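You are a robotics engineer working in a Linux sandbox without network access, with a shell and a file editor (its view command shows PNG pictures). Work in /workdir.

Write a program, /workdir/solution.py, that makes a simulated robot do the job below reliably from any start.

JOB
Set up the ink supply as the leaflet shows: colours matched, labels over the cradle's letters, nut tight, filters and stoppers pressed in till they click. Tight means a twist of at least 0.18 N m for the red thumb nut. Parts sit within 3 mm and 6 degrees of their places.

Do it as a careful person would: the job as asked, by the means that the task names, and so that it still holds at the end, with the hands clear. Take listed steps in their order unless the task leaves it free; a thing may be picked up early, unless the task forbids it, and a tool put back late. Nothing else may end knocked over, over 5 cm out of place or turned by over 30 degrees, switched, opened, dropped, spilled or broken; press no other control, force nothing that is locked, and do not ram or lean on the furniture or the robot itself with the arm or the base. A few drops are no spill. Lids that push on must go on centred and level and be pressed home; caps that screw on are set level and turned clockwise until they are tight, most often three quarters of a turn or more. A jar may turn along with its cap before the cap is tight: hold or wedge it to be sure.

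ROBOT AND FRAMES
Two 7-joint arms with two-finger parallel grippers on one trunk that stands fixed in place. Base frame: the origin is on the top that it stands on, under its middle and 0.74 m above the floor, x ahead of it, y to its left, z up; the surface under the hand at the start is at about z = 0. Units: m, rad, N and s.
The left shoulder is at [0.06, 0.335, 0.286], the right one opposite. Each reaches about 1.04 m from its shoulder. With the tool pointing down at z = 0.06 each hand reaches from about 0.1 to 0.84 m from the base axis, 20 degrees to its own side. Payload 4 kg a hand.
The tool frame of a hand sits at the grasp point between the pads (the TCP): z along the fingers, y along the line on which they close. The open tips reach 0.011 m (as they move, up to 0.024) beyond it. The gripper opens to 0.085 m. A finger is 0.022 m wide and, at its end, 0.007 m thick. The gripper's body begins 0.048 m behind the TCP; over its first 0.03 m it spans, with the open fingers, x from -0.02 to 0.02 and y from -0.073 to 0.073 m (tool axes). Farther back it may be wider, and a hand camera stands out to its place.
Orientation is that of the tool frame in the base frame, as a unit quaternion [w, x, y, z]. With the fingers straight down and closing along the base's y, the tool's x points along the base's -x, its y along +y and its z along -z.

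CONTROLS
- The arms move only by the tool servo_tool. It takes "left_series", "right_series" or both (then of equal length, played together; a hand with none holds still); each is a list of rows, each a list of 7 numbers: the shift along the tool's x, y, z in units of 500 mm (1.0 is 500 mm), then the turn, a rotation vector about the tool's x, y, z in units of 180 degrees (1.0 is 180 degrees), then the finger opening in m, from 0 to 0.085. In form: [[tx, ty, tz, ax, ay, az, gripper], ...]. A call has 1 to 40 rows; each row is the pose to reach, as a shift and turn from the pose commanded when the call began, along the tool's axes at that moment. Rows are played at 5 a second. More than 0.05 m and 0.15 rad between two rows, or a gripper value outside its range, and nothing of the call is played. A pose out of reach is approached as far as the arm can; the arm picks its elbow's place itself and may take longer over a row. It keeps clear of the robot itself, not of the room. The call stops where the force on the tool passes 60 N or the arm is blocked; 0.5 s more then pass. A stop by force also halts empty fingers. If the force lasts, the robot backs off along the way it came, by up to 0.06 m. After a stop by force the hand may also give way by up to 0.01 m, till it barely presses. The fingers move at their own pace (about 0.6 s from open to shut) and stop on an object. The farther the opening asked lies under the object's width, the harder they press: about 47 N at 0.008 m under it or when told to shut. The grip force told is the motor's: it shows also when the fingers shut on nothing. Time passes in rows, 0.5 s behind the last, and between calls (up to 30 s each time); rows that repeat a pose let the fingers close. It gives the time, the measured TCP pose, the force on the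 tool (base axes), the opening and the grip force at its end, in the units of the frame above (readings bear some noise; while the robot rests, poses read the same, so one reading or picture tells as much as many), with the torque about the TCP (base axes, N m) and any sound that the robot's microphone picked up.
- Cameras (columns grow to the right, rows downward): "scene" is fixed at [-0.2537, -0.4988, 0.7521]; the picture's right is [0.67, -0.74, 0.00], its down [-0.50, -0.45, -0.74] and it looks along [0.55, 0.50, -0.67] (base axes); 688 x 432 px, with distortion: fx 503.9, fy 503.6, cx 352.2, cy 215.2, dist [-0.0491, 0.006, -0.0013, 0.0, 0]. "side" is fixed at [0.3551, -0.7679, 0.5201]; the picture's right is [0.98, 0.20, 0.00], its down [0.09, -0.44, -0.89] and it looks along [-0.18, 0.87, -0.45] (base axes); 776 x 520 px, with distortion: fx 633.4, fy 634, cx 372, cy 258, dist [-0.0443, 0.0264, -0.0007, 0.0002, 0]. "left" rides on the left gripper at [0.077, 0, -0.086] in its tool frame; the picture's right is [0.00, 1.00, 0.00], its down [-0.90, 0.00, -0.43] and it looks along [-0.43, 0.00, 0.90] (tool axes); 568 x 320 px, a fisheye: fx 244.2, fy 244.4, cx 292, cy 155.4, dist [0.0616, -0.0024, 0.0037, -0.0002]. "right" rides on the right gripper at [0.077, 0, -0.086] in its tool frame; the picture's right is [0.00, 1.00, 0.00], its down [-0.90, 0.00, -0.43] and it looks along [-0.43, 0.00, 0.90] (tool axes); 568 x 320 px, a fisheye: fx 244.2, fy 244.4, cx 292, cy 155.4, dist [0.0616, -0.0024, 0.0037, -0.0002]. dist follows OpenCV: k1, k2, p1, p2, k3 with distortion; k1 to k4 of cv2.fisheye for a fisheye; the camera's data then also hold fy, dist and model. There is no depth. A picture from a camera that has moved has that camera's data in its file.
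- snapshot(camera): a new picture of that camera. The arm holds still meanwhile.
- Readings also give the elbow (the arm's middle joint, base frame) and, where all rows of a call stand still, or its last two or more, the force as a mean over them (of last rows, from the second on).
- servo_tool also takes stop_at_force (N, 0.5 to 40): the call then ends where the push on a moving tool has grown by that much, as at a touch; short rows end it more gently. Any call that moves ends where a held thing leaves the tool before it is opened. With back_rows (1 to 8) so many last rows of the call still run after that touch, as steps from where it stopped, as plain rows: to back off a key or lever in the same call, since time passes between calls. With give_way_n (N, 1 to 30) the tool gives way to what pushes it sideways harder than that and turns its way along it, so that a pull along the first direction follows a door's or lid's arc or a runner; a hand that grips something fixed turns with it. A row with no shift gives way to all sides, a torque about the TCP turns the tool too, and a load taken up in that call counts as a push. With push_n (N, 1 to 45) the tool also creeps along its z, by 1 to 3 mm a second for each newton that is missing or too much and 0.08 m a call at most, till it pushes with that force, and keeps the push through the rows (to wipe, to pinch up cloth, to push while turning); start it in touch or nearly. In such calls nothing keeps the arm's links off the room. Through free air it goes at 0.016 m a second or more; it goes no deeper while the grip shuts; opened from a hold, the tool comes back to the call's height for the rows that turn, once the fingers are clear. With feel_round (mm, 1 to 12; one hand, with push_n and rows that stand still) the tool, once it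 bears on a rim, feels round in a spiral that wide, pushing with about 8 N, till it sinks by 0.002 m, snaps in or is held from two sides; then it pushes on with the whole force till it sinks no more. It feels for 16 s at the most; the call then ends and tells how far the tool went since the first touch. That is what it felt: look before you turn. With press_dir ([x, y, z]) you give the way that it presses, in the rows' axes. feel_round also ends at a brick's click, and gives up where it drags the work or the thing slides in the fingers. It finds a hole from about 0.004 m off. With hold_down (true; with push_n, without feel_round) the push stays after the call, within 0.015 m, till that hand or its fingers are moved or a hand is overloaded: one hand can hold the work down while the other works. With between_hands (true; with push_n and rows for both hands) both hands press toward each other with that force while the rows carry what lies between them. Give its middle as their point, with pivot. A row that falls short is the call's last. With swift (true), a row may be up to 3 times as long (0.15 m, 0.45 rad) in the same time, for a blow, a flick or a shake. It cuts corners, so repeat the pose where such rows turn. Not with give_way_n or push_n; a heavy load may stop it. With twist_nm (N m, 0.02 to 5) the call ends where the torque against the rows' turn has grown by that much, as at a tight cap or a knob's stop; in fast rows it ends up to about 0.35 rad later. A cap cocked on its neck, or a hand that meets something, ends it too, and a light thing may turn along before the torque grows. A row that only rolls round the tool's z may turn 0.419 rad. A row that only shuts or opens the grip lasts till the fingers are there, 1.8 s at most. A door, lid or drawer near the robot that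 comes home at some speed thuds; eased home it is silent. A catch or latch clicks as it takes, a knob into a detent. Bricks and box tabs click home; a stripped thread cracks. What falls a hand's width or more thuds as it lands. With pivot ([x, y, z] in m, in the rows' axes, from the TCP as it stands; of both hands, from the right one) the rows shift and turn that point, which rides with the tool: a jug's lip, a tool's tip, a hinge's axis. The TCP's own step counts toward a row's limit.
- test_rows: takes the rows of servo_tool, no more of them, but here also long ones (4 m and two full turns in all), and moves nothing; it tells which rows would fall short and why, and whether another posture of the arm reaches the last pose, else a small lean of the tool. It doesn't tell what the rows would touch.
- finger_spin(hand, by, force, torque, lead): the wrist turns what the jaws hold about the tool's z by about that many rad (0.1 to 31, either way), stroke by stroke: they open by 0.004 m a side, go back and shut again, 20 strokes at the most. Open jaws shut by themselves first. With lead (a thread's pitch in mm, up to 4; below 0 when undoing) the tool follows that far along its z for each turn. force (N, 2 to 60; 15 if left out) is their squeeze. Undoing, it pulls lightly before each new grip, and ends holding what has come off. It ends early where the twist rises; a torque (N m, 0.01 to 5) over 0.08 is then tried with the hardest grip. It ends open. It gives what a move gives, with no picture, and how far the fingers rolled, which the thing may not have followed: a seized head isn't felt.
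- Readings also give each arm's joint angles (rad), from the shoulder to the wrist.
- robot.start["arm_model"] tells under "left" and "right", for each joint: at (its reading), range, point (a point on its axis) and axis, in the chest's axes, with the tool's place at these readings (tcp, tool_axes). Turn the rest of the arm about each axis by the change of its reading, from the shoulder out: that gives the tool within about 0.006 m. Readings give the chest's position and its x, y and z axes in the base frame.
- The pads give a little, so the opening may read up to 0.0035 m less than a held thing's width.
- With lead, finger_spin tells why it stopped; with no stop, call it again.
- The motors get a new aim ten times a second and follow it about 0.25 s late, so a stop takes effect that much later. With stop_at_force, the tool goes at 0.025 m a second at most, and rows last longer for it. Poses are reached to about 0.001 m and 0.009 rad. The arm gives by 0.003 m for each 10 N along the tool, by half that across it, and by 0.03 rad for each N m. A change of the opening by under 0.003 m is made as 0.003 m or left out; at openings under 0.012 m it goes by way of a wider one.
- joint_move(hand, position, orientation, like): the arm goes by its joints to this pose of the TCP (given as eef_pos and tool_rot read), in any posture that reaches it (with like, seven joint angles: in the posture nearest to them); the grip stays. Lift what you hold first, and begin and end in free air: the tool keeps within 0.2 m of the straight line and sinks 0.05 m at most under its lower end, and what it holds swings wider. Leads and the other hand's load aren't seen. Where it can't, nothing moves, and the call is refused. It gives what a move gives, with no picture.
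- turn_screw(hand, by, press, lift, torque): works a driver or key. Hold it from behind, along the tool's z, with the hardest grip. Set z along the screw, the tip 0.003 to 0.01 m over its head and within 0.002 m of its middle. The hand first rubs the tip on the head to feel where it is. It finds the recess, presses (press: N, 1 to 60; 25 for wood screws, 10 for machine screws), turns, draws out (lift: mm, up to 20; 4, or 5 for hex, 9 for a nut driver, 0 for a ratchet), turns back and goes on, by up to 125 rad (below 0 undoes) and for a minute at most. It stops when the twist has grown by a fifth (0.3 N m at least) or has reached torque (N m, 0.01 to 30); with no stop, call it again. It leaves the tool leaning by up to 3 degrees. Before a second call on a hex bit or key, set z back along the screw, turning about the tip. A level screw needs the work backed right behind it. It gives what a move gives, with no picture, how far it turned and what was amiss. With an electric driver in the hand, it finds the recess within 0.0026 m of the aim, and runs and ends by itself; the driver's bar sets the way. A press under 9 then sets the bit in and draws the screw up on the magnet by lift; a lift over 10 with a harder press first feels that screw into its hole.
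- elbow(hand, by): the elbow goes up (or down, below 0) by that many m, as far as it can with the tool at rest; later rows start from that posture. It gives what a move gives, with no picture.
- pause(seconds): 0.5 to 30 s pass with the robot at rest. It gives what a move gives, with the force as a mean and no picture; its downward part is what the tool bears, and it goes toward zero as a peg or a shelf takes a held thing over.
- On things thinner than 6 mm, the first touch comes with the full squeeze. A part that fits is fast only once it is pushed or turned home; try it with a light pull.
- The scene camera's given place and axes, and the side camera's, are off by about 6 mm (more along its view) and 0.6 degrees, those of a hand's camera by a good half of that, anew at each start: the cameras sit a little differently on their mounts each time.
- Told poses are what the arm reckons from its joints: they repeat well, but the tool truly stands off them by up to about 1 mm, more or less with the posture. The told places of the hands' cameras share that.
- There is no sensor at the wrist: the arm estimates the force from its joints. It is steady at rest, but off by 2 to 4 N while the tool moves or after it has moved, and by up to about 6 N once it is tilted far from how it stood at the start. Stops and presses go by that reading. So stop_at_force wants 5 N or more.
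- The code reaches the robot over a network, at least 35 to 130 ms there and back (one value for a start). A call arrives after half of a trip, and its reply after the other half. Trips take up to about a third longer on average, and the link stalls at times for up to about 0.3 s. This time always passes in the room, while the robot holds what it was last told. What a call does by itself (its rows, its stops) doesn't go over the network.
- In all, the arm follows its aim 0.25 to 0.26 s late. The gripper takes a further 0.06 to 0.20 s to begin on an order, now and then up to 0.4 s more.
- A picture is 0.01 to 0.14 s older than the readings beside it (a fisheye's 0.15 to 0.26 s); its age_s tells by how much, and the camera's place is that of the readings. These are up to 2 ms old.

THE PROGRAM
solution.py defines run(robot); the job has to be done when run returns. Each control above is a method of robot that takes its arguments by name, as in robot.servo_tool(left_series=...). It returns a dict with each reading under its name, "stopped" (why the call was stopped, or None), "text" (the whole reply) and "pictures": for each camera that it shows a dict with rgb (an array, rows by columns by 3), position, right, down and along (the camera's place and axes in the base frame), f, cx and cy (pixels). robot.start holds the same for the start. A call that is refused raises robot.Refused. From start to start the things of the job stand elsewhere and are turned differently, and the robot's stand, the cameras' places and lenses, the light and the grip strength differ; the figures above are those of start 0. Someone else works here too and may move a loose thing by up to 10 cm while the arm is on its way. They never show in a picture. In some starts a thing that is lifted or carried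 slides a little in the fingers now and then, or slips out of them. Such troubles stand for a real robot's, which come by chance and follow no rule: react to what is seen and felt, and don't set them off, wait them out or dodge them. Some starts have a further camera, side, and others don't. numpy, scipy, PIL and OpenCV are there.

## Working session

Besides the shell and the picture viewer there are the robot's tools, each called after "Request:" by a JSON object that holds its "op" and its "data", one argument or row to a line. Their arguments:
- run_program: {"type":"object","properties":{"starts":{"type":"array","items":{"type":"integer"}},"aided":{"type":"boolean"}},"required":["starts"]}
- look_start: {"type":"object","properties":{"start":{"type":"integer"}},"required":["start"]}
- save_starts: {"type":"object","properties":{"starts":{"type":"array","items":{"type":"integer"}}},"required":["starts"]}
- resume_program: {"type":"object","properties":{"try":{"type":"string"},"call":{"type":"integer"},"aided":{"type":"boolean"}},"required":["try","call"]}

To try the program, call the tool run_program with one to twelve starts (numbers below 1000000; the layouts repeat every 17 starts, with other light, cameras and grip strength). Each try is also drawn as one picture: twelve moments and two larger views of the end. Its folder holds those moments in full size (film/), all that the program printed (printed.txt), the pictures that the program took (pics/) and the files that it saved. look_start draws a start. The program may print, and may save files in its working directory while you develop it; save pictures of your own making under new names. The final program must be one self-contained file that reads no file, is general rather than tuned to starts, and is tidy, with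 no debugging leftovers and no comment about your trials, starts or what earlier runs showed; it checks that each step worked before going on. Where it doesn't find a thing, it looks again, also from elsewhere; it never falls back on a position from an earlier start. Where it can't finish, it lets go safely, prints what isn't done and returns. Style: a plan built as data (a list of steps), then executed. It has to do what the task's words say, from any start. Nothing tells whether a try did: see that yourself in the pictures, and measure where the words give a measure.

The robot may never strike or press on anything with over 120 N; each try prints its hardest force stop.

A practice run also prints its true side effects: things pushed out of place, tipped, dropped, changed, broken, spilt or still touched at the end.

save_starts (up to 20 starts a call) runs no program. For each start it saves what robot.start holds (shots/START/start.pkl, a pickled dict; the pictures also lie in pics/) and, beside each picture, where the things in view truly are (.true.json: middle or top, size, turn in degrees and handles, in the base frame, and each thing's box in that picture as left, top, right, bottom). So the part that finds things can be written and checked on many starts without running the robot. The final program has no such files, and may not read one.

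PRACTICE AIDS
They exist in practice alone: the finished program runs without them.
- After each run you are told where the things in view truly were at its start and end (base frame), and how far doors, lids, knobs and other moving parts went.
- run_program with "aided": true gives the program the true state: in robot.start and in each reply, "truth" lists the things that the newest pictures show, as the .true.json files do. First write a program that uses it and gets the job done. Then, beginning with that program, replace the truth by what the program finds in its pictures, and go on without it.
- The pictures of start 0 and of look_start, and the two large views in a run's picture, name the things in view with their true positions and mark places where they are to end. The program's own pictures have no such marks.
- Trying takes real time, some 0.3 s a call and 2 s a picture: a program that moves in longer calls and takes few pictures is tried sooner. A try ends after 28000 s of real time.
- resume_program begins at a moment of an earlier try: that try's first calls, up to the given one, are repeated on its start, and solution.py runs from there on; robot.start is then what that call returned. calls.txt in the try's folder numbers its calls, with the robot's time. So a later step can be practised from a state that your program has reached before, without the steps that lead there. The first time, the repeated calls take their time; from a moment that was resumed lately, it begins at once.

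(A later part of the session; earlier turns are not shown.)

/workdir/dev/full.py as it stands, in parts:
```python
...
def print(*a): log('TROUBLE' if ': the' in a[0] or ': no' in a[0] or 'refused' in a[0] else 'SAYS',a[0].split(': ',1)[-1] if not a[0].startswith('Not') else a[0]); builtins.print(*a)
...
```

```bash
cd /workdir && cat src/h_finder.py
```

```text
# ---------------------------------------------------------------- finding things

SEEN = 0.22     # the least score of a fit that counts
LOW = 0.058     # what is spotted higher than this lies on top of something
LOOSE, FLAT = freedom(4, 8), freedom((4, 4, 0.2), (0.1, 0.1, 8))
NUDGES = np.array(list(itertools.product((-1, 0, 1), repeat=3)))
ANY_WAY = [(0, 0), (180, 0), (30, 15), (-30, 15), (90, 10), (-90, 10)]
# Distance and (heading, pitch) choices of the pictures that tell how a camera sits on its mount.
LENS_VIEWS = [(0.33, ANY_WAY), (0.2, [(0, 15), (-25, 25)]), (0.2, [(90, 25), (-90, 25), (60, 30), (-60, 30)]),
              (0.2, [(180, 15), (150, 10), (-150, 10)])]
LENS_VIEWS_AFAR = [(0.2, [(heading + aside, pitch) for pitch in (35, 48) for aside in (0, 12, -12)])
                   for heading in (-90, -50, -130, 90, 50, 130)]
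# Rounds of searching: the camera's height, and the spots that it looks at, from the board's middle.
ROUNDS = [(0.3, [(0.01, 0.33), (-0.04, 0.17), (0.03, 0), (0.03, -0.17), (0.01, -0.34), (-0.11, -0.33), (-0.11, -0.16)]),
          (0.29, [(x, s * y) for x, s in ((0.1, 1), (-0.12, -1)) for y in (-0.4, -0.2, 0, 0.15, 0.3)]),
          (0.38, [(x, s * y) for x, s in ((-0.25, 1), (0, -1), (0.18, 1)) for y in (-0.6, -0.3, 0, 0.3, 0.5)])]


class Finder:
    """Keeps the bench up to date from pictures."""

    def __init__(self, pilot, bench):
        self.pilot, self.bench = pilot, bench
        self.surveyed = False
        self.cradle_moved = False
        self.mirages = []       # places where a part seemed to be and was not

    def survey(self):
        """Find the board and the cradle, learn how the cameras sit, and find the parts; later only a moved cradle."""
        bench, pilot = self.bench, self.pilot
        if self.cradle_moved:
            self.find_cradle(self.sweep(*ROUNDS[0]))
            self.note_cradle(self.fit_cradle(bench.cradle, self.view_cradle()))
            self.cradle_moved = False
        if self.surveyed:
            return
        pilot.crew = list(pilot.arms)
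        self.find_board()
        views = self.sweep(*ROUNDS[0])
        bench.board = (find_board(views) or Fit(bench.board, 0, 0)).pose
        self.find_cradle(views)
        for arm in (pilot.active, pilot.other(pilot.active)):
            views += self.tune_lens(arm, [view for view in views if view.lens is arm.lens])
        self.read_letters(views)
        self.search(bench.parts, [view for view in views if any(view.lens is arm.lens for arm in pilot.crew)])
        self.surveyed = True

    def find_board(self):
        views = []
        for x, y in ((0.33, 0.15), (0.33, -0.3), (0.4, -0.05), (0.3, -0.6), (0.3, 0.5)):
            views += self.pilot.gaze(np.array([x, y, 0]), 0.52, ANY_WAY)
            fit = find_board(views) if len(views) > 1 else None
            if fit:
                self.bench.board = fit.pose
                return
        raise Trouble("the kit board is not to be seen")

    def sweep(self, height, spots):
        return [view for x, y in spots for view in self.pilot.gaze(self.bench.board.p + (x, y, 0), height, ANY_WAY)]

    def tune_lens(self, arm, earlier):
        """Calibrate this arm's camera on the cradle; an arm that cannot get there is left out of the work."""
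        bench, middle = self.bench, self.bench.cradle((0, 0, 0.04))
        views = []
        for distance, ways in LENS_VIEWS + LENS_VIEWS_AFAR:
            views += self.pilot.gaze(middle, distance, ways, [arm]) if len(views) < 4 else []
        if len(views) < 3:
            self.pilot.crew = [other for other in self.pilot.crew if other is not arm]
            return []
        things = [(CRADLE, bench.cradle, bench.screens(cradle=False)), (BOARD, bench.board, bench.screens())]
        bench.cradle, bench.board = (upright((*pose.p[:2], z), pose.yaw)
                                     for pose, z in zip(calibrate(arm.lens, views + earlier, things), (BOARD_TOP, 0)))
        return views

    def fit_cradle(self, guess, views):
        """The fit of the cradle from this guess, with the fitted parts taken along as screens."""
        shift = guess @ (self.bench.cradle or guess).inv()
        fitted = [part.kind.shape.solids.placed(shift @ part.pose) for part in self.bench.parts if part.fitted]
        nearest = sorted(views, key=lambda view: view.pixel_size(guess.p))[:4]
        stiffness = freedom((8, 8, 0.3), (0.03, 0.03, 5))
        return refine(CRADLE, guess, nearest, stiffness, sum(fitted, TRUNK), (6, 4, 3, 2, 2))

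    def note_cradle(self, fit):
        """Follow the small shifts of the cradle, by a fit that is well borne out."""
        if fit.support > 0.4 and fit.count > 100:
            self.bench.move_cradle(fit.pose)

    def find_cradle(self, views):
        """Find the cradle by its slots or by a tank in it; its letters face the way they did, if that is known."""
        bench = self.bench
        guesses = cradle_guesses(views, bench.board)
        if bench.cradle:
            guesses = [bench.cradle] + [g if g.R[:, 0] @ bench.cradle.R[:, 0] > 0 else g @ HALF_TURN for g in guesses]
        for tank in [part for part in bench.parts if part.fitted and part.kind is TANK and part.colour != "black"][:2]:
            for point, yaw in itertools.product(self.candidates(tank, views, [0.09], TRUNK)[:1], np.arange(-42, 43, 6)):
                guesses.append(upright((*point[:2], tank.pose.p[2]), bench.cradle.yaw + yaw * DEG) @ tank.seat.inv())
        best = strongest(self.fit_cradle(guess, views) for guess in guesses)
        if best.support < 0.15:
            raise Trouble("the cradle is not to be seen")
        bench.move_cradle(best.pose)

    def read_letters(self, views):
        """Settle which long side of the cradle bears the coloured letters."""
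        cradle, views = self.bench.cradle, list(views)
        for side in (90, -90, 60, -120, None):
            votes = letter_votes(cradle, views) - letter_votes(cradle @ HALF_TURN, views)
            if abs(votes) > 0.6:
                self.bench.cradle = cradle if votes > 0 else cradle @ HALF_TURN
                return
            if side:
                ways = [(cradle.yaw / DEG + side + aside, pitch) for aside in (0, 30, -30) for pitch in (35, 22)]
                views += self.pilot.gaze(cradle((0, 0, 0.03)), 0.33, ways)
        raise Trouble("the cradle's letters are not to be seen")

    def search(self, wanted, views=None):
        """Look over the table, farther afield each round, till the wanted parts are found; check the rest as well."""
        bench, seen = self.bench, []
        for number, (height, spots) in enumerate(ROUNDS):
            seen += views if views and not number else self.sweep(height, spots)
            seen += [] if views or number else self.view_cradle()
            self.find_cradle(seen)
            for part in bench.parts:
                if part.pose and not part.fitted and 0 < self.confirm(part, seen, part.pose).support < 0.6 * SEEN:
                    part.pose = None
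            self.spot_all(seen, wide=number > 0)
            if all(part.pose for part in wanted):
                return

    def spot_all(self, views, wide):
        """Big before small and coloured before black, since what is known no longer misleads; then once more."""
        parts = sorted(self.bench.parts, key=lambda part: part.colour == "black")
        for kinds, again, part in itertools.product(((TANK,), (BAR, NUT), PLUGS), (False, True), parts):
            if part.kind in kinds and part.pose is None and all(arm.load is not part for arm in self.pilot.arms):
                self.spot(part, views, wide, again)

    def spot(self, part, views, wide, thorough):
        """Take the best fit among the likely places; `thorough` first adds nearer pictures of the likeliest."""
        bench = self.bench
        known = bench.screens(part).grown(3 * MM) + (Solids() if wide else bench.room().grown(-0.01))
        heights = (0.025, 0.055, 0.085) if part.kind is TANK else (0.008, 0.017, 0.026, 0.06, 0.112, 0.124)
        points = self.candidates(part, views, heights, known)[:2 if thorough else 10 if wide else 6]
        for point, heading in itertools.product(points, (0, 120, -120)) if thorough else []:
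            views += self.pilot.gaze(point, 0.25, [(heading + aside, 18) for aside in (0, 30, -30)])
        merit, seat = SEEN, [bench.place_of(part).p] if part.offered else []
        for point in seat + points:
            fit = self.recognise(part, views, point, thorough)
            doubts = sum(np.linalg.norm(p - fit.pose.p) < 0.015 for kind, p in self.mirages if kind is part.kind)
            if fit.support * 0.7 ** doubts > merit:
                part.pose, merit = fit.pose, fit.support * 0.7 ** doubts
            if merit > 0.42:
                break

    def candidates(self, part, views, heights, known):
        """Points, likeliest first, at which the views agree on a patch of the part's colour outside what is known."""
        kind, board, cell = part.kind, self.bench.board.p, 0.003
        xs, ys = board[0] + np.arange(-0.45, 0.3, cell), board[1] + np.arange(-0.7, 0.6, cell)
        astray = np.hypot(np.maximum(np.abs(xs - board[0]) - BOARD.solids.half[0, 0], 0)[:, None],
                          np.maximum(np.abs(ys - board[1]) - BOARD.solids.half[0, 1], 0))
        spread, found, room = (0.011 if kind in (TANK, BAR) else 0.004) / cell, [], self.bench.room().grown(-0.01)
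        for z in heights:
            veils, votes, voices = known[known.tops > z] + self.bench.lookalikes(part), 0, 1.0
            for view in views:
                image, valid = view.plan_view(view.likeness(part.colour, kind.size), z, xs, ys, view.shadow(veils))
                x, y, height = view.camera.p
                nearness = np.minimum(0.12 / ((xs[:, None] - x) ** 2 + (ys - y) ** 2 + (height - z) ** 2), 2)
                votes, voices = votes + image * valid * nearness, voices + valid * nearness
            patch, surroundings = (cv2.GaussianBlur((votes / voices) ** 2, (0, 0), k * spread) for k in (1, 3))
            merit = (patch - 0.7 * surroundings) / (1 + 4 * surroundings)
            for i, j in np.argwhere((merit == cv2.dilate(merit, np.ones((7, 7)))) & (merit > 0.012)):
                point = np.array([xs[i], ys[j], z])
                gap = known.distance([point])[0]
                if gap > -3 * MM and (z < LOW or part.fitted or gap < 0.4 * kind.size + 0.01):
                    found.append((merit[i, j] / (1 + astray[i, j] / 0.2 + 2 * (room.distance([point])[0] < 0)), point))
        points = []
        for _, point in sorted(found, key=lambda item: -item[0]):
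            if all(np.linalg.norm(point - other) > kind.slack + 0.01 for other in points):
                points.append(point)
        return points

    def evidence(self, part, views, point):
        """The nearest views that show the point, each with its image of what speaks for the part and against it."""
        screens, around = self.bench.screens(part), point + 0.4 * part.kind.slack * np.array([X, -X, Y, -Y, Z, 0 * Z])
        views, evidence = [view for view in views if view.sees(around, screens).sum() >= 3], []
        for view in sorted(views, key=lambda view: view.pixel_size(point))[:5]:
            image = view.likeness(part.colour, part.kind.size) - 0.4
            silent = in_front(view, screens, point) | (view.shadow(self.bench.lookalikes(part)) & (image > 0))
            evidence.append((view, image * ~silent))
        return evidence

    def scored(self, part, evidence, guess, stiffness):
        """The fit from this guess, scored by its edges and its colour together."""
        shape, views, screens = part.kind.shape, [view for view, _ in evidence], self.bench.screens(part)
        reaches = (8, 6, 4, 3, 2, 2) if part.kind is TANK else (4, 3, 2.5, 2, 2)
        fit = refine(shape, guess, views, stiffness, screens, reaches)
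        share = coverage(shape, fit.pose, evidence) if screens.distance([fit.pose.p])[0] > -4 * MM else 0
        return Fit(fit.pose, 1e-3 + fit.support * np.sqrt(max(share, 0)), fit.count)

    def confirm(self, part, views, guess):
        """The fit from a pose at which the part has been seen; its score is zero if no view shows the place."""
        evidence, stiffness = self.evidence(part, views, guess.p), freedom((2, 2, 0.3), (0.5, 0.5, 3))
        return self.scored(part, evidence, guess, stiffness) if evidence else Fit(guess, 0.0, 0)

    def rested(self, part, pose):
        """The pose laid exactly on the surface under it, or None if it is far from standing or lying flat there."""
        kind, axis = part.kind, np.argmax(np.abs(pose.R[2]))
        up = pose.R[:, axis] * np.sign(pose.R[2, axis])
        if kind.round and lies(pose):
            up = unit(Z - pose.R[:, 2] * pose.R[2, 2])
        R = swing(up, Z) @ pose.R
        heights = self.bench.levels(part, pose.p) + kind.height(R)
        z = heights[np.abs(heights - pose.p[2]).argmin()]
        return Pose(R, (*pose.p[:2], z)) if angle(up, Z) < 28 * DEG and abs(z - pose.p[2]) < 6 * MM else None

    def polished(self, part, evidence, views, pose):
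        """The best fit from this pose and from its twins; one that is flat on a surface is believed more readily."""
        twins = [start @ twin for start in (pose, self.rested(part, pose)) if start for twin in part.kind.twins]
        leaning = [self.scored(part, evidence, guess, LOOSE) for guess in [pose] + twins]
        flat = [self.scored(part, evidence, guess, FLAT) for fit in leaning if (guess := self.rested(part, fit.pose))]
        belief = 0.6 if part.kind is BAR else 0.85      # the bar's sides hardly show, which flatters a rolled fit

        def merit(fit):
            label = self.label_votes(part, fit.pose, views) if part.kind is TANK else 0
            return fit.support * (1 if fit in flat else belief) + 0.1 * label

        return max(leaning + flat, key=merit)

    def recognise(self, part, views, point, thorough=False):
        """The best fit of the part near the point, however it lies; if it is weak, `thorough` tries harder."""
        kind, evidence = part.kind, self.evidence(part, views, point)
        if len(evidence) < 2:
            return Fit(upright(point), 0.0, 0)
        floors = self.bench.levels(part, point)
        if kind in PLUGS and floors.max() > 2 * BOARD_TOP:      # its spigot may be in a hole
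            floors = np.r_[floors, floors.max() - kind.depth]
        guesses = silhouettes(kind.shape, kind.attitudes, point, kind.slack, floors, evidence)
        flat = list(filter(None, (self.rested(part, guess) for guess in guesses if np.abs(guess.R[2]).max() > 0.99)))
        known = list(filter(None, (part.pose, part.offered and self.bench.place_of(part))))
        fits = [self.scored(part, evidence, guess, LOOSE) for guess in guesses[:6] + known]
        best_of_each_side = {np.abs(guess.R[2]).argmax(): guess for guess in flat[::-1]}.values()
        fits += [self.scored(part, evidence, guess, FLAT) for guess in dict.fromkeys([*flat[:3], *best_of_each_side])]
        if thorough and strongest(fits).support < 0.5:
            fits += [self.scored(part, evidence, guess.shifted(0.1 * kind.size * way), FLAT)
                     for guess in flat[:8] for way in (0 * X, X, -X, Y, -Y)]
            for step in (16 * DEG, 11 * DEG, 6 * DEG):
                nearby = np.array([turn(step * way) @ guess.R for guess in guesses[:4] for way in NUDGES])
                guesses = silhouettes(kind.shape, nearby, point, kind.slack, floors, evidence)
                fits += [self.scored(part, evidence, guess, LOOSE) for guess in guesses[:3]]
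        best = self.polished(part, evidence, views, strongest(fits).pose)
        return self.polished(part, evidence, views, best.pose) if thorough and best.support < 0.5 else best

    def label_votes(self, tank, pose, views):
        return label_votes(pose, views, self.bench.screens(tank))

    def close_views(self, part):
        """Pictures of the part from close by; of a tank, such that a narrow side shows."""
        def wish(sights):
            return 4 * max(0.35 - np.abs(sights @ part.pose.R[:, 1]).max(), 0) * (part.kind is TANK)

        return self.pilot.watch(part.middle, (0.15, 0.19, 0.25) if part.kind.round else (0.2, 0.24, 0.3), part, wish)

    def locate(self, part):
        """Find out exactly how a loose part lies, searching for it if it is not where it was."""
        for _ in range(4):
            if part.pose is None:
                self.search([part])
            if part.pose is None:
                break
            views = self.close_views(part)
            if np.linalg.norm(part.pose.p - self.bench.cradle.p) < 0.16:
                self.note_cradle(self.fit_cradle(self.bench.cradle, views))
            fit = self.recognise(part, views, part.middle, thorough=True)
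            if fit.support > SEEN:
                moved = np.linalg.norm(fit.pose.p - part.pose.p) > 0.008
                part.pose = fit.pose
                if not moved:
                    return views + (self.tell_ends(part) if part.kind is FILTER else [])
            else:
                self.mirages.append((part.kind, part.pose.p))
                part.pose = None
        raise Trouble(f"the {part.name} is not to be found")

    def tell_ends(self, part):
        """Settle which end of a lying filter is the longer, chamfered one, from very close and side on."""
        axis, views, votes = part.pose.R[:, 2], [], 0.0
        heading, screens = np.arctan2(axis[1], axis[0]) / DEG, self.bench.screens(part)
        for distance, side in itertools.product((0.065, 0.085, 0.11), (90, -90)) if lies(part.pose) else []:
            ways = [(heading + side + aside, pitch) for pitch in (35, 22, 5) for aside in (0, 20, -20)]
            for view in self.pilot.gaze(part.pose.p, distance, ways, aside=0.42, screens=screens):
                here, turned = (refine(part.kind.shape, part.pose @ twin, [view], freedom((2, 2, 0.5), (1, 1, 4)),
                                       screens, (7, 4, 3, 2, 2)) for twin in (Pose(), OVERTURN))
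                views, votes = views + [view], votes + here.support - turned.support
            if len(views) >= 3 or len(views) and abs(votes) > 0.09:
                break
        if votes < 0:
            part.pose = part.pose @ OVERTURN
        return views

    def view_cradle(self):
        """Pictures of the cradle from its two long sides and from above."""
        cradle, views = self.bench.cradle, []
        for side, pitches in ((90, (40, 25)), (-90, (40, 25)), (0, (0, 12))):
            ways = [(cradle.yaw / DEG + side + aside, pitch) for aside in (0, 30, -30, 60, -60) for pitch in pitches]
            views += self.pilot.gaze(cradle((0, 0, 0.085)), 0.21, ways if side else ANY_WAY)
        return views

    def inspect(self, parts):
        """Look the fitted parts over, the doubtful ones from close by; returns those that are not in their seats."""
        bench, views = self.bench, self.view_cradle()
        self.note_cradle(self.fit_cradle(bench.cradle, views))
        for part in parts:
            backward = part.kind is TANK and self.label_votes(part, part.pose, views) < 0
            if backward or self.confirm(part, views, part.pose).support < SEEN:
                part.fitted = False
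                self.locate(part)
                if bench.sits(part, 3 * MM):
                    part.pose, part.fitted = bench.place_of(part), True
        return [part for part in parts if not part.fitted]

    def in_hand(self, arm, view):
        """See how the load really sits between the pads; it may have slid or turned there."""
        kind, tool, screens, fits = arm.load.kind, view.tool, self.bench.screens(), []
        leeway, tilts = (0.7, [0]) if kind in PLUGS else (3, [0, 9, -9])        # a plug is too light to swing
        stiffness, down = freedom((0.8, 0.4, 0.8), (0.5, leeway, 0.5), tool.R), unit(-tool.R[2] * [1, 0, 1])
        slides = sorted(np.arange(-3 * MM, kind.size / (3 if kind.round else 2), 3 * MM), key=abs)
        for tilt, aside, slide in itertools.product(tilts, (0, 3 * MM, -3 * MM), slides):
            start = Pose(turn(Y * tilt * DEG), slide * down + aside * np.cross(Y, down)) @ arm.hold
            anchor = start if slide > 7 * MM else arm.grasp.tool.inv()
            fit = refine(kind.shape, tool @ anchor, [view], stiffness, screens, (4, 3, 2, 2), tool @ start)
            fits.append((fit.support - 0.45 * np.hypot(aside, slide) / kind.size - 0.003 * abs(tilt), fit, anchor))
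            if fits[-1][0] > 0.7:
                break
        _, fit, anchor = max(fits, key=lambda item: item[0])
        arm.hold, arm.grasp = tool.inv() @ fit.pose, replace(arm.grasp, tool=anchor.inv())
        return fit

    def base_in(self, view, arm):
        """The pose, as this view shows it, of the cradle or tank that the arm's load goes into."""
        bench, part = self.bench, arm.load
        load = part.kind.shape.solids.grown(1.5 * MM).placed(arm.load_pose)
        base = cradle = refine_round(3.5 * MM, 1, CRADLE, bench.cradle, [view], freedom((2, 2, 0.7), (0.15, 0.15, 1)),
                                     bench.screens(cradle=False) + load, (7, 5, 3.5, 2.5, 2, 2))
        if part.base:
            guess = cradle.pose @ part.base.seat
            base = refine_round(2 * MM, 1, TANK.shape, guess, [view], freedom((0.8, 0.8, 0.4), (0.2, 0.2, 0.7)),
                                bench.screens(part.base) + load, (4, 3, 2, 2))
            base = base if base.support > 0.33 else replace(cradle, pose=guess)
        if base.support < 0.33 and cradle.count > 60:
            self.cradle_moved = True
            raise Trouble(f"the seat of the {part.name} is not where it was")
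        self.note_cradle(cradle)
        return base.pose
```

```bash
cd /workdir && cat src/g_grips.py
```

```text
# ---------------------------------------------------------------- choosing how to move a part

DETOUR = 10     # the cost of having to put a part down once more


@dataclass(eq=False)
class Grip:
    tool: Pose              # the tool in the part's frame
    width: float
    cost: float
    final: bool = True      # whether the part can be fitted in this grip, not just moved
    margin: float = 0.012   # how much wider the fingers are on their way to the part
    give: float = 0.0       # how much narrower the part may get by turning between them

    @property
    def opening(self):
        return self.width + self.margin


SHUT = Grip(Pose(), 0.0, 0.0, False, 0.0)


@dataclass
class Transfer:
    cost: float = np.inf
    arm: Arm = None
    start: Pose = None
    grip: Grip = None
    goal: Pose = None
    final: bool = False     # whether the goal is the part's seat, or only a rest on the way


def stances(kind, pose):
    """The frames that describe the part equally well; a lying round part has its x upward."""
    if kind is BAR and pose.R[2, 2] < 0:
        pose = pose @ OVERTURN
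    if not kind.round:
        return [pose]
    if lies(pose):
        return [pose @ upright((0, 0, 0), np.arctan2(pose.R[2, 1], pose.R[2, 0]))]
    return [pose @ spin for spin in spins(12)]


def grips_at(tips, pointing, closing, width, cost, *more):
    """The two grips, camera to either side, that put the middle between the finger tips at `tips`."""
    tcp = tips - pointing * tip_reach(width)
    return [Grip(Pose(np.c_[np.cross(y, pointing), y, pointing], tcp), width, cost, *more) for y in (closing, -closing)]


def leaning_grips(kind, lean, along, corner, cost):
    """Grips across a round part with the hand leaning from its z toward its x.

    The edge of the tips crosses the axis `along` it toward -z, `corner` from that edge's far end."""
    pointing, edge = -np.cos(lean) * Z - np.sin(lean) * X, np.cos(lean) * X - np.sin(lean) * Z
    return grips_at(-along * Z + (11 * MM - corner) * edge, pointing, Y, 2 * kind.radius, cost)


@lru_cache(None)
def lying_grips(kind):
    """Grips from the upper end of a round part that lies on its side; they let it be stood up."""
    grips = []
    for lean in np.array([33, 41, 50]) * DEG:
        for along, spare, cost in ((2.2, 2, 0.8), (2.2, 3.5, 1.4), (0, 2, 2.3)):
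            corner = (kind.radius - spare * MM) / np.cos(lean)
            beyond = max(corner - 22 * MM, 0) * np.sin(lean)
            grips += leaning_grips(kind, lean, along * MM + beyond, corner, cost + abs(lean - 40 * DEG))
    return grips


@lru_cache(None)
def standing_grips(kind):
    if kind is NUT:
        return [leaning_grips(kind, 0, along * MM, 11 * MM, 0.3 * (4 - along))[0] for along in (4, 1)]
    return [grip for lean, along, corner in ((0, 2.2, 11), (0.3, 2, 17), (0.55, 1, 17.5))
            for grip in leaning_grips(kind, lean, along * MM, corner * MM, 2 * lean)]


def pinches(kind, pose):
    """Grips from any side on a lying round part, or along y on a standing one; they are good only for moving it."""
    points, grips, up = kind.shape.solids.skin(0.001), [], pose.R[2]
    headings, depths = (np.arange(0, 180, 15) * DEG, (4.5, 2.7)) if lies(pose) else ([0], (2.7, 0, -1.8))
    for heading in headings:
        closing = turn(up * heading) @ unit(np.cross(up, Z) if lies(pose) else np.cross(up, X))
        across = points @ closing
        width = np.ptp(across)
        give = width - np.ptp(points, axis=0).min()
        touches = np.array([points[side * across > (side * across).max() - 0.4 * MM].mean(0) for side in (1, -1)])
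        skew = angle(touches[0] - touches[1], closing)
        for lean in np.array([0, 15, -15, 28, -28, 40, -40, 52, -52]) * DEG if skew < 0.5 else []:
            pointing = turn(closing * lean) @ -up
            edge = np.cross(closing, pointing)
            play = 8.5 * MM - np.ptp(touches @ edge) / 2
            awkward = abs(lean) if lies(pose) else 3 * abs(abs(lean) - 38 * DEG)     # leaning lets it be laid down
            for depth, aside, margin in itertools.product(depths, (0, 0.35, -0.35, 1, -1), (12, 7)):
                tips = touches.mean(0) + pointing * (np.ptp(touches @ pointing) / 2 + depth * MM) + aside * play * edge
                cost = 2 + 3 * skew + awkward + 0.7 * abs(aside) + 0.3 * (depths[0] - depth) + 0.2 * (12 - margin)
                grips += grips_at(tips, pointing, closing, width, cost, False, margin * MM, give)
    return grips


@lru_cache(None)
def tank_grips():
    """By the upper end, to fit it; or anywhere else, from any side, to move it."""
    grips, ways = [], ((Y, 0.048), (X, 0.030))
    for (closing, width), lean, depth in itertools.product(ways, np.arange(-60, 61, 15) * DEG, (24, 14, 5)):
        pointing = turn(closing * lean) @ -Z
        grips += grips_at((28 * Z + depth * pointing) * MM, pointing, closing, width, 2 * abs(lean) + (24 - depth) / 12)
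    for (closing, width), lean, z in itertools.product(ways, np.arange(0, 360, 22.5) * DEG, (0, 18, -18, 36, -36)):
        pointing = turn(closing * lean) @ -Z
        for depth, margin in ((10, 12), (-2, 12), (-2, 7), (-13, 12))[:4 if closing is X else 3]:
            cost = 1 + abs(z) / 24 + (10 - depth) / 20 + 0.2 * (12 - margin)
            tips = (z * Z + depth * pointing) * MM
            if abs(tips[2] - 0.006 * pointing[2]) < 0.038:
                grips += grips_at(tips, pointing, closing, width, cost, False, margin * MM)
    return grips


@lru_cache(None)
def bar_grips():
    """Across its width; or by one edge, so as to tip it back when it lies on its side."""
    grips = []
    for x, lean in itertools.product((0, 0.02, -0.02, 0.053, -0.053), (0, 0.25, -0.25, 0.5, -0.5)):
        cost = 20 * abs(x) + 4 * abs(lean)
        grips += grips_at(x * X + (8 * abs(np.sin(lean)) - 3) * MM * Z, turn(Y * lean) @ -Z, Y, 0.014, cost)
        for side in (Y, -Y):
            grips += grips_at(x * X - 2 * MM * side, turn(Z * lean) @ side, Z, 0.010, cost, False, 7 * MM)
    return grips


def grips_for(kind, pose, final):
    """(frame, grip) for each grip on a part that has this pose; with `final`, only those that it can be fitted in."""
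    frames = stances(kind, pose)
    if not kind.round:
        grips = tank_grips() if kind is TANK else bar_grips()
    elif lies(pose):
        grips = lying_grips(kind)
    else:
        grips = standing_grips(kind) if frames[0].R[2, 2] > 0 else []
    spare = [(frame, grip) for frame in frames for grip in pinches(kind, frame)] if kind.round and not final else []
    return [(frame, grip) for frame in frames for grip in grips if grip.final or not final] + spare


def rest_attitudes(kind, pose):
    """(cost, turn) for the ways in which a part may be put down, to be taken afresh."""
    rests = [(0, spin.R) for spin in spins(8) if kind not in PLUGS]
    if kind in PLUGS or kind is NUT and pose.R[2, 2] < 0.8:
        rests += [(0, spin.R @ turn(-Y * np.pi / 2)) for spin in spins(10)]
    if kind in (NUT, STOPPER) and pose.R[2, 2] < -0.8:
        rests += [(2, spin.R @ OVERTURN.R) for spin in spins(4)]
    if kind is TANK and pose.R[2, 2] < 0.8:
        axis = np.argmax(np.abs(pose.R[2, :2]))
        rests += [(2, spin.R @ swing(pose.R[:, axis] * np.sign(pose.R[2, axis]), Z) @ pose.R) for spin in spins(8)]
    if kind is BAR and lies(pose):      # let go past its tipping point, it comes to lie flat
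        rests += [(2, spin.R @ turn(X * roll * DEG)) for spin in spins(8) for roll in (43, -43)]
    return rests


def crowding(obstacles, own, tool, grip):
    """How tight it is for the hand to come down to a grip, or to leave it; infinite where it would touch."""
    room = obstacles.gap(hand_body(grip.width).placed(tool))
    for lift in (0, 0.015, 0.035, 0.06):
        if room < 1.2 * MM:
            return np.inf
        hand = hand_body(grip.opening).placed(tool.shifted(lift * Z))
        room = min(room, obstacles.gap(hand), own.gap(hand))
    return np.inf if room < 1.2 * MM else max(1 - room / 0.004, 0)


def strokes(own, solids, inward):
    """(cost, tool, stroke) for shut fingers that would push a body away from the solids round it, best `inward`."""
    floor, middle = own.points[:, 2].min(), own.points.mean(0) * [1, 1, 0]
    walls = solids[solids.tops > floor + 3 * MM]
    turns = [R @ DOWN @ roll.R for R in attitudes(8, (0, 24), (0, 45)) for roll in spins(4)]
    turns += [roll.R @ DOWN for roll in spins(8)]
    for way in spins(16):
        stroke, behind = way(0.05 * X), way.inv()(own.points - middle)[:, 0].min() - 0.014
        rooms = [walls.distance(own.points + share * stroke).min() for share in (0, 0.2, 0.5, 1)]
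        worth = 150 * min(rooms[-1], 0.035) - 15 * np.linalg.norm(middle + stroke - inward)
        free = min(rooms) > min(rooms[0], 0) - MM
        for R, aside, lift in itertools.product(turns, (0, 8, -8), (3, 7, 11.5)) if free else []:
            tips = middle + way((behind, aside * MM, floor + (lift + 11 * abs(R[2, 0]) + 7 * abs(R[2, 1])) * MM))
            cost = 3 * angle(R[:, 2], -Z) + abs(aside) / 8 + lift / 8 + abs(R[:, 0] @ way(X)) - worth
            yield cost, Pose(R, tips - R[:, 2] * tip_reach(0)), stroke


class Planner:
    """Chooses the arm, the grip and the goal for the next move of one part."""

    def __init__(self, pilot, bench, part):
        self.pilot, self.bench, self.part = pilot, bench, part
        self.obstacles, self.body = bench.obstacles(part), shape_body(part.kind.shape)
        turns = spins({TANK: 1, BAR: 2, NUT: 12}.get(part.kind, 24))
        self.seat = bench.place_of(part)
        self.seats = [(0, self.seat @ spin) for spin in turns]
        if part.kind in PLUGS:      # a plug may be let go half way in, where the fingers cannot follow it
            self.seats += [(4, pose.shifted(3.7 * MM * Z)) for _, pose in self.seats]
        self.seating = lru_cache(None)(lambda arm, grip: self.placing(arm, grip, self.seats, arm.joints))

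    def plan(self, afresh=False):
        """The move to the part's seat, or else to a rest from where that is possible."""
        best = Transfer() if afresh else self.fitting(self.ways(True))
        if best.cost > 6:
            ways = self.ways(False)
            for rests in self.rests() if ways else []:
                best = min(best, self.resting(ways, rests), key=lambda move: move.cost)
                if best.cost < ways[0][0] + 7:
                    break
        if best.arm is None:
            raise Trouble(f"no way of moving the {self.part.name} is clear")
        return best

    def in_place(self, grips):
        """How to get at the part with one of these grips where it sits in its seat."""
        frames = [(0, self.seat.shifted(Z * (self.part.pose.p[2] - self.seat.p[2])) @ spin) for spin in spins(12)]
        moves = []
        for arm, grip in itertools.product(self.pilot.crew, grips):
            cost, frame = self.placing(arm, grip, frames, arm.joints)
            moves.append(Transfer(grip.cost + cost + 0.8 * (arm is not self.pilot.active), arm, frame, grip))
        best = min(moves, key=lambda move: move.cost)
        if best.start is None:
            raise Trouble(f"the {self.part.name} cannot be got at")
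        return best

    def nudge(self):
        """The arm, the tool's pose and the stroke with which the shut fingers can push the part into the open."""
        hand, pose = hand_body(0.0), self.part.pose
        obstacles, own = self.bench.obstacles(self.part, pose.p), self.body.placed(pose)
        for _, tool, stroke in sorted(strokes(own, obstacles.solids, self.bench.board.p), key=lambda item: item[0]):
            along = [hand.placed(tool.shifted(share * stroke)) for share in (0.6, 0.3, 1)]
            if own.gap(along[0]) < -2.5 * MM and all(obstacles.gap(place) > 1.2 * MM for place in along):
                for arm in self.pilot.crew if crowding(obstacles, own, tool, SHUT) < np.inf else []:
                    if not self.pilot.snags_at(arm, tool) and self.pilot.ease(arm, tool, hand, arm.joints)[0] < np.inf:
                        return arm, tool, stroke
        raise Trouble(f"the {self.part.name} lies where the fingers cannot get at it")

    def ways(self, final):
        """The ways of having the part in a hand: as it is held already, or else by taking it where it lies."""
        arm = self.pilot.carrier
        if arm is None:
            return self.pickings(self.part.pose, final)
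        grip = replace(arm.grasp, tool=arm.hold.inv())
        return [(0, arm, None, grip, arm.joints)] if grip.final or not final else []

    def pickings(self, pose, final):
        """(cost, arm, start, grip, joint angles) for each way of taking the part at this pose, easiest first."""
        obstacles, own = self.bench.obstacles(self.part, pose.p), self.body.placed(pose)
        ways = []
        for start, grip in sorted(grips_for(self.part.kind, pose, final), key=lambda item: item[1].cost):
            tool = start @ grip.tool
            arms = [arm for arm in self.pilot.crew if tool.R[2, 2] < -0.3 and len(arm.chain.postures(tool)[0])]
            cost = grip.cost + crowding(obstacles, own, tool, grip) if arms else np.inf
            for arm in arms if cost < np.inf else []:
                strain, q = self.pilot.ease(arm, tool, hand_body(grip.width), arm.joints)
                if strain < np.inf:
                    ways.append((cost + strain + 0.8 * (arm is not self.pilot.active), arm, start, grip, q))
            if len(ways) > 400:
                break
        return sorted(ways, key=lambda way: way[0])

    def placing(self, arm, grip, goals, before, best=(np.inf, None)):
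        """The easiest of the (cost, pose) goals for the part held in this grip, with its whole cost."""
        hand = hand_body(grip.width, self.part, grip.tool.inv())
        for cost, goal in goals:
            tool = goal @ grip.tool
            if cost < best[0] and tool.R[2, 2] < (-0.3 if lies(goal) else 0.1):
                cost += arm.chain.postures(tool)[1].min(initial=np.inf) / 2
                cost += crowding(self.obstacles, self.body.placed(goal), tool, grip) if cost < best[0] else 0
                cost += self.pilot.ease(arm, tool, hand, before)[0] / 2 if cost < best[0] else 0
                best = (cost, goal) if cost < best[0] else best
        return best

    def fitting(self, ways):
        """The best move to the seat by one of these ways of taking the part."""
        best = Transfer()
        for cost, arm, start, grip, _ in ways:
            more, goal = self.seating(arm, grip) if cost < best.cost else (np.inf, None)
            if cost + more < best.cost:
                best = Transfer(cost + more, arm, start, grip, Pose(goal.R, self.seat.p), True)
        return best

    def resting(self, ways, rests):
        """The best move to one of the rests; the search ends once a few are known that lead on to the seat."""
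        best, patience = Transfer(), np.inf
        for cost, arm, start, grip, q in ways:
            more, goal = self.placing(arm, grip, rests, q, (best.cost - cost, None))
            if goal is not None:
                best = Transfer(cost + more, arm, start, grip, goal)
                patience = min(patience, 40 if more < DETOUR else 400)
            patience -= 1
            if patience < 0:
                break
        return best

    def onward(self, rest, origin):
        """What it would cost to fit the part from the rest; at most another detour, dearer if it was hardly turned."""
        return min(self.fitting(self.pickings(rest, True)).cost, DETOUR + 3 * (origin.gap(rest)[1] < 1.2))

    def rests(self):
        """Lists of (cost, pose) at which the part may be put down, one list for each place."""
        kind, pose = self.part.kind, self.part.pose or self.pilot.carrier.load_pose
        for spot in self.free_spots(pose.p):
            flat = [(cost, Pose(R, spot + Z * kind.height(R))) for cost, R in rest_attitudes(kind, pose)]
            flat = [(cost + self.onward(rest, pose), rest) for cost, rest in flat]
            rests = [(cost + 400 * drop, rest.shifted(Z * drop)) for cost, rest in flat for drop in (0, 0.003, 0.006)]
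            yield sorted(rests, key=lambda rest: rest[0])

    def free_spots(self, origin):
        """Places on the board with room round them, in easy reach and not far out of the way from the origin."""
        bench, spots = self.bench, []
        xs, ys = np.arange(-0.1, 0.11, 0.02), np.arange(-0.26, 0.27, 0.02)
        grid = bench.board([(x, y, BOARD_TOP) for x in xs for y in ys])
        solids = bench.screens(self.part) + bench.room() + BOARD.solids[1:].placed(bench.board)
        room = solids.distance(grid + 0.008 * Z)
        needed = min(np.linalg.norm(self.body.points, axis=1).max() + 0.008, 0.9 * room.max())
        remoteness = sum(np.linalg.norm(grid - point, axis=1) for point in ((0.4, 0, 0), origin, self.seat.p))
        for k in np.argsort(0.06 * remoteness - np.minimum(room, needed + 0.05)):
            if room[k] > needed and all(np.linalg.norm(grid[k] - spot) > 0.07 for spot in spots):
                spots.append(grid[k])
        return spots[:4]
```

```bash
cd /workdir && cat > dev/mont.py <<'E'
import sys, cv2, numpy as np, glob, os
run, a, b = sys.argv[1], int(sys.argv[2]), int(sys.argv[3])
cols = int(sys.argv[4]) if len(sys.argv) > 4 else 3
fs = [f for f in sorted(glob.glob(f'runs/{run}/pics/*.png')) if a <= int(os.path.basename(f).split('_')[0]) <= b]
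ims = []
for f in fs:
    im = cv2.resize(cv2.imread(f), (568, 320)); cv2.putText(im, os.path.basename(f), (5, 18), 0, 0.6, (0, 255, 255), 2); ims.append(im)
while len(ims) % cols: ims.append(ims[0] * 0)
cv2.imwrite('tmp/m.png', np.vstack([np.hstack(ims[i:i + cols]) for i in range(0, len(ims), cols)]))
print(len(fs))
E
python3 dev/mont.py 040_start105 182 243
```

```text
15
```

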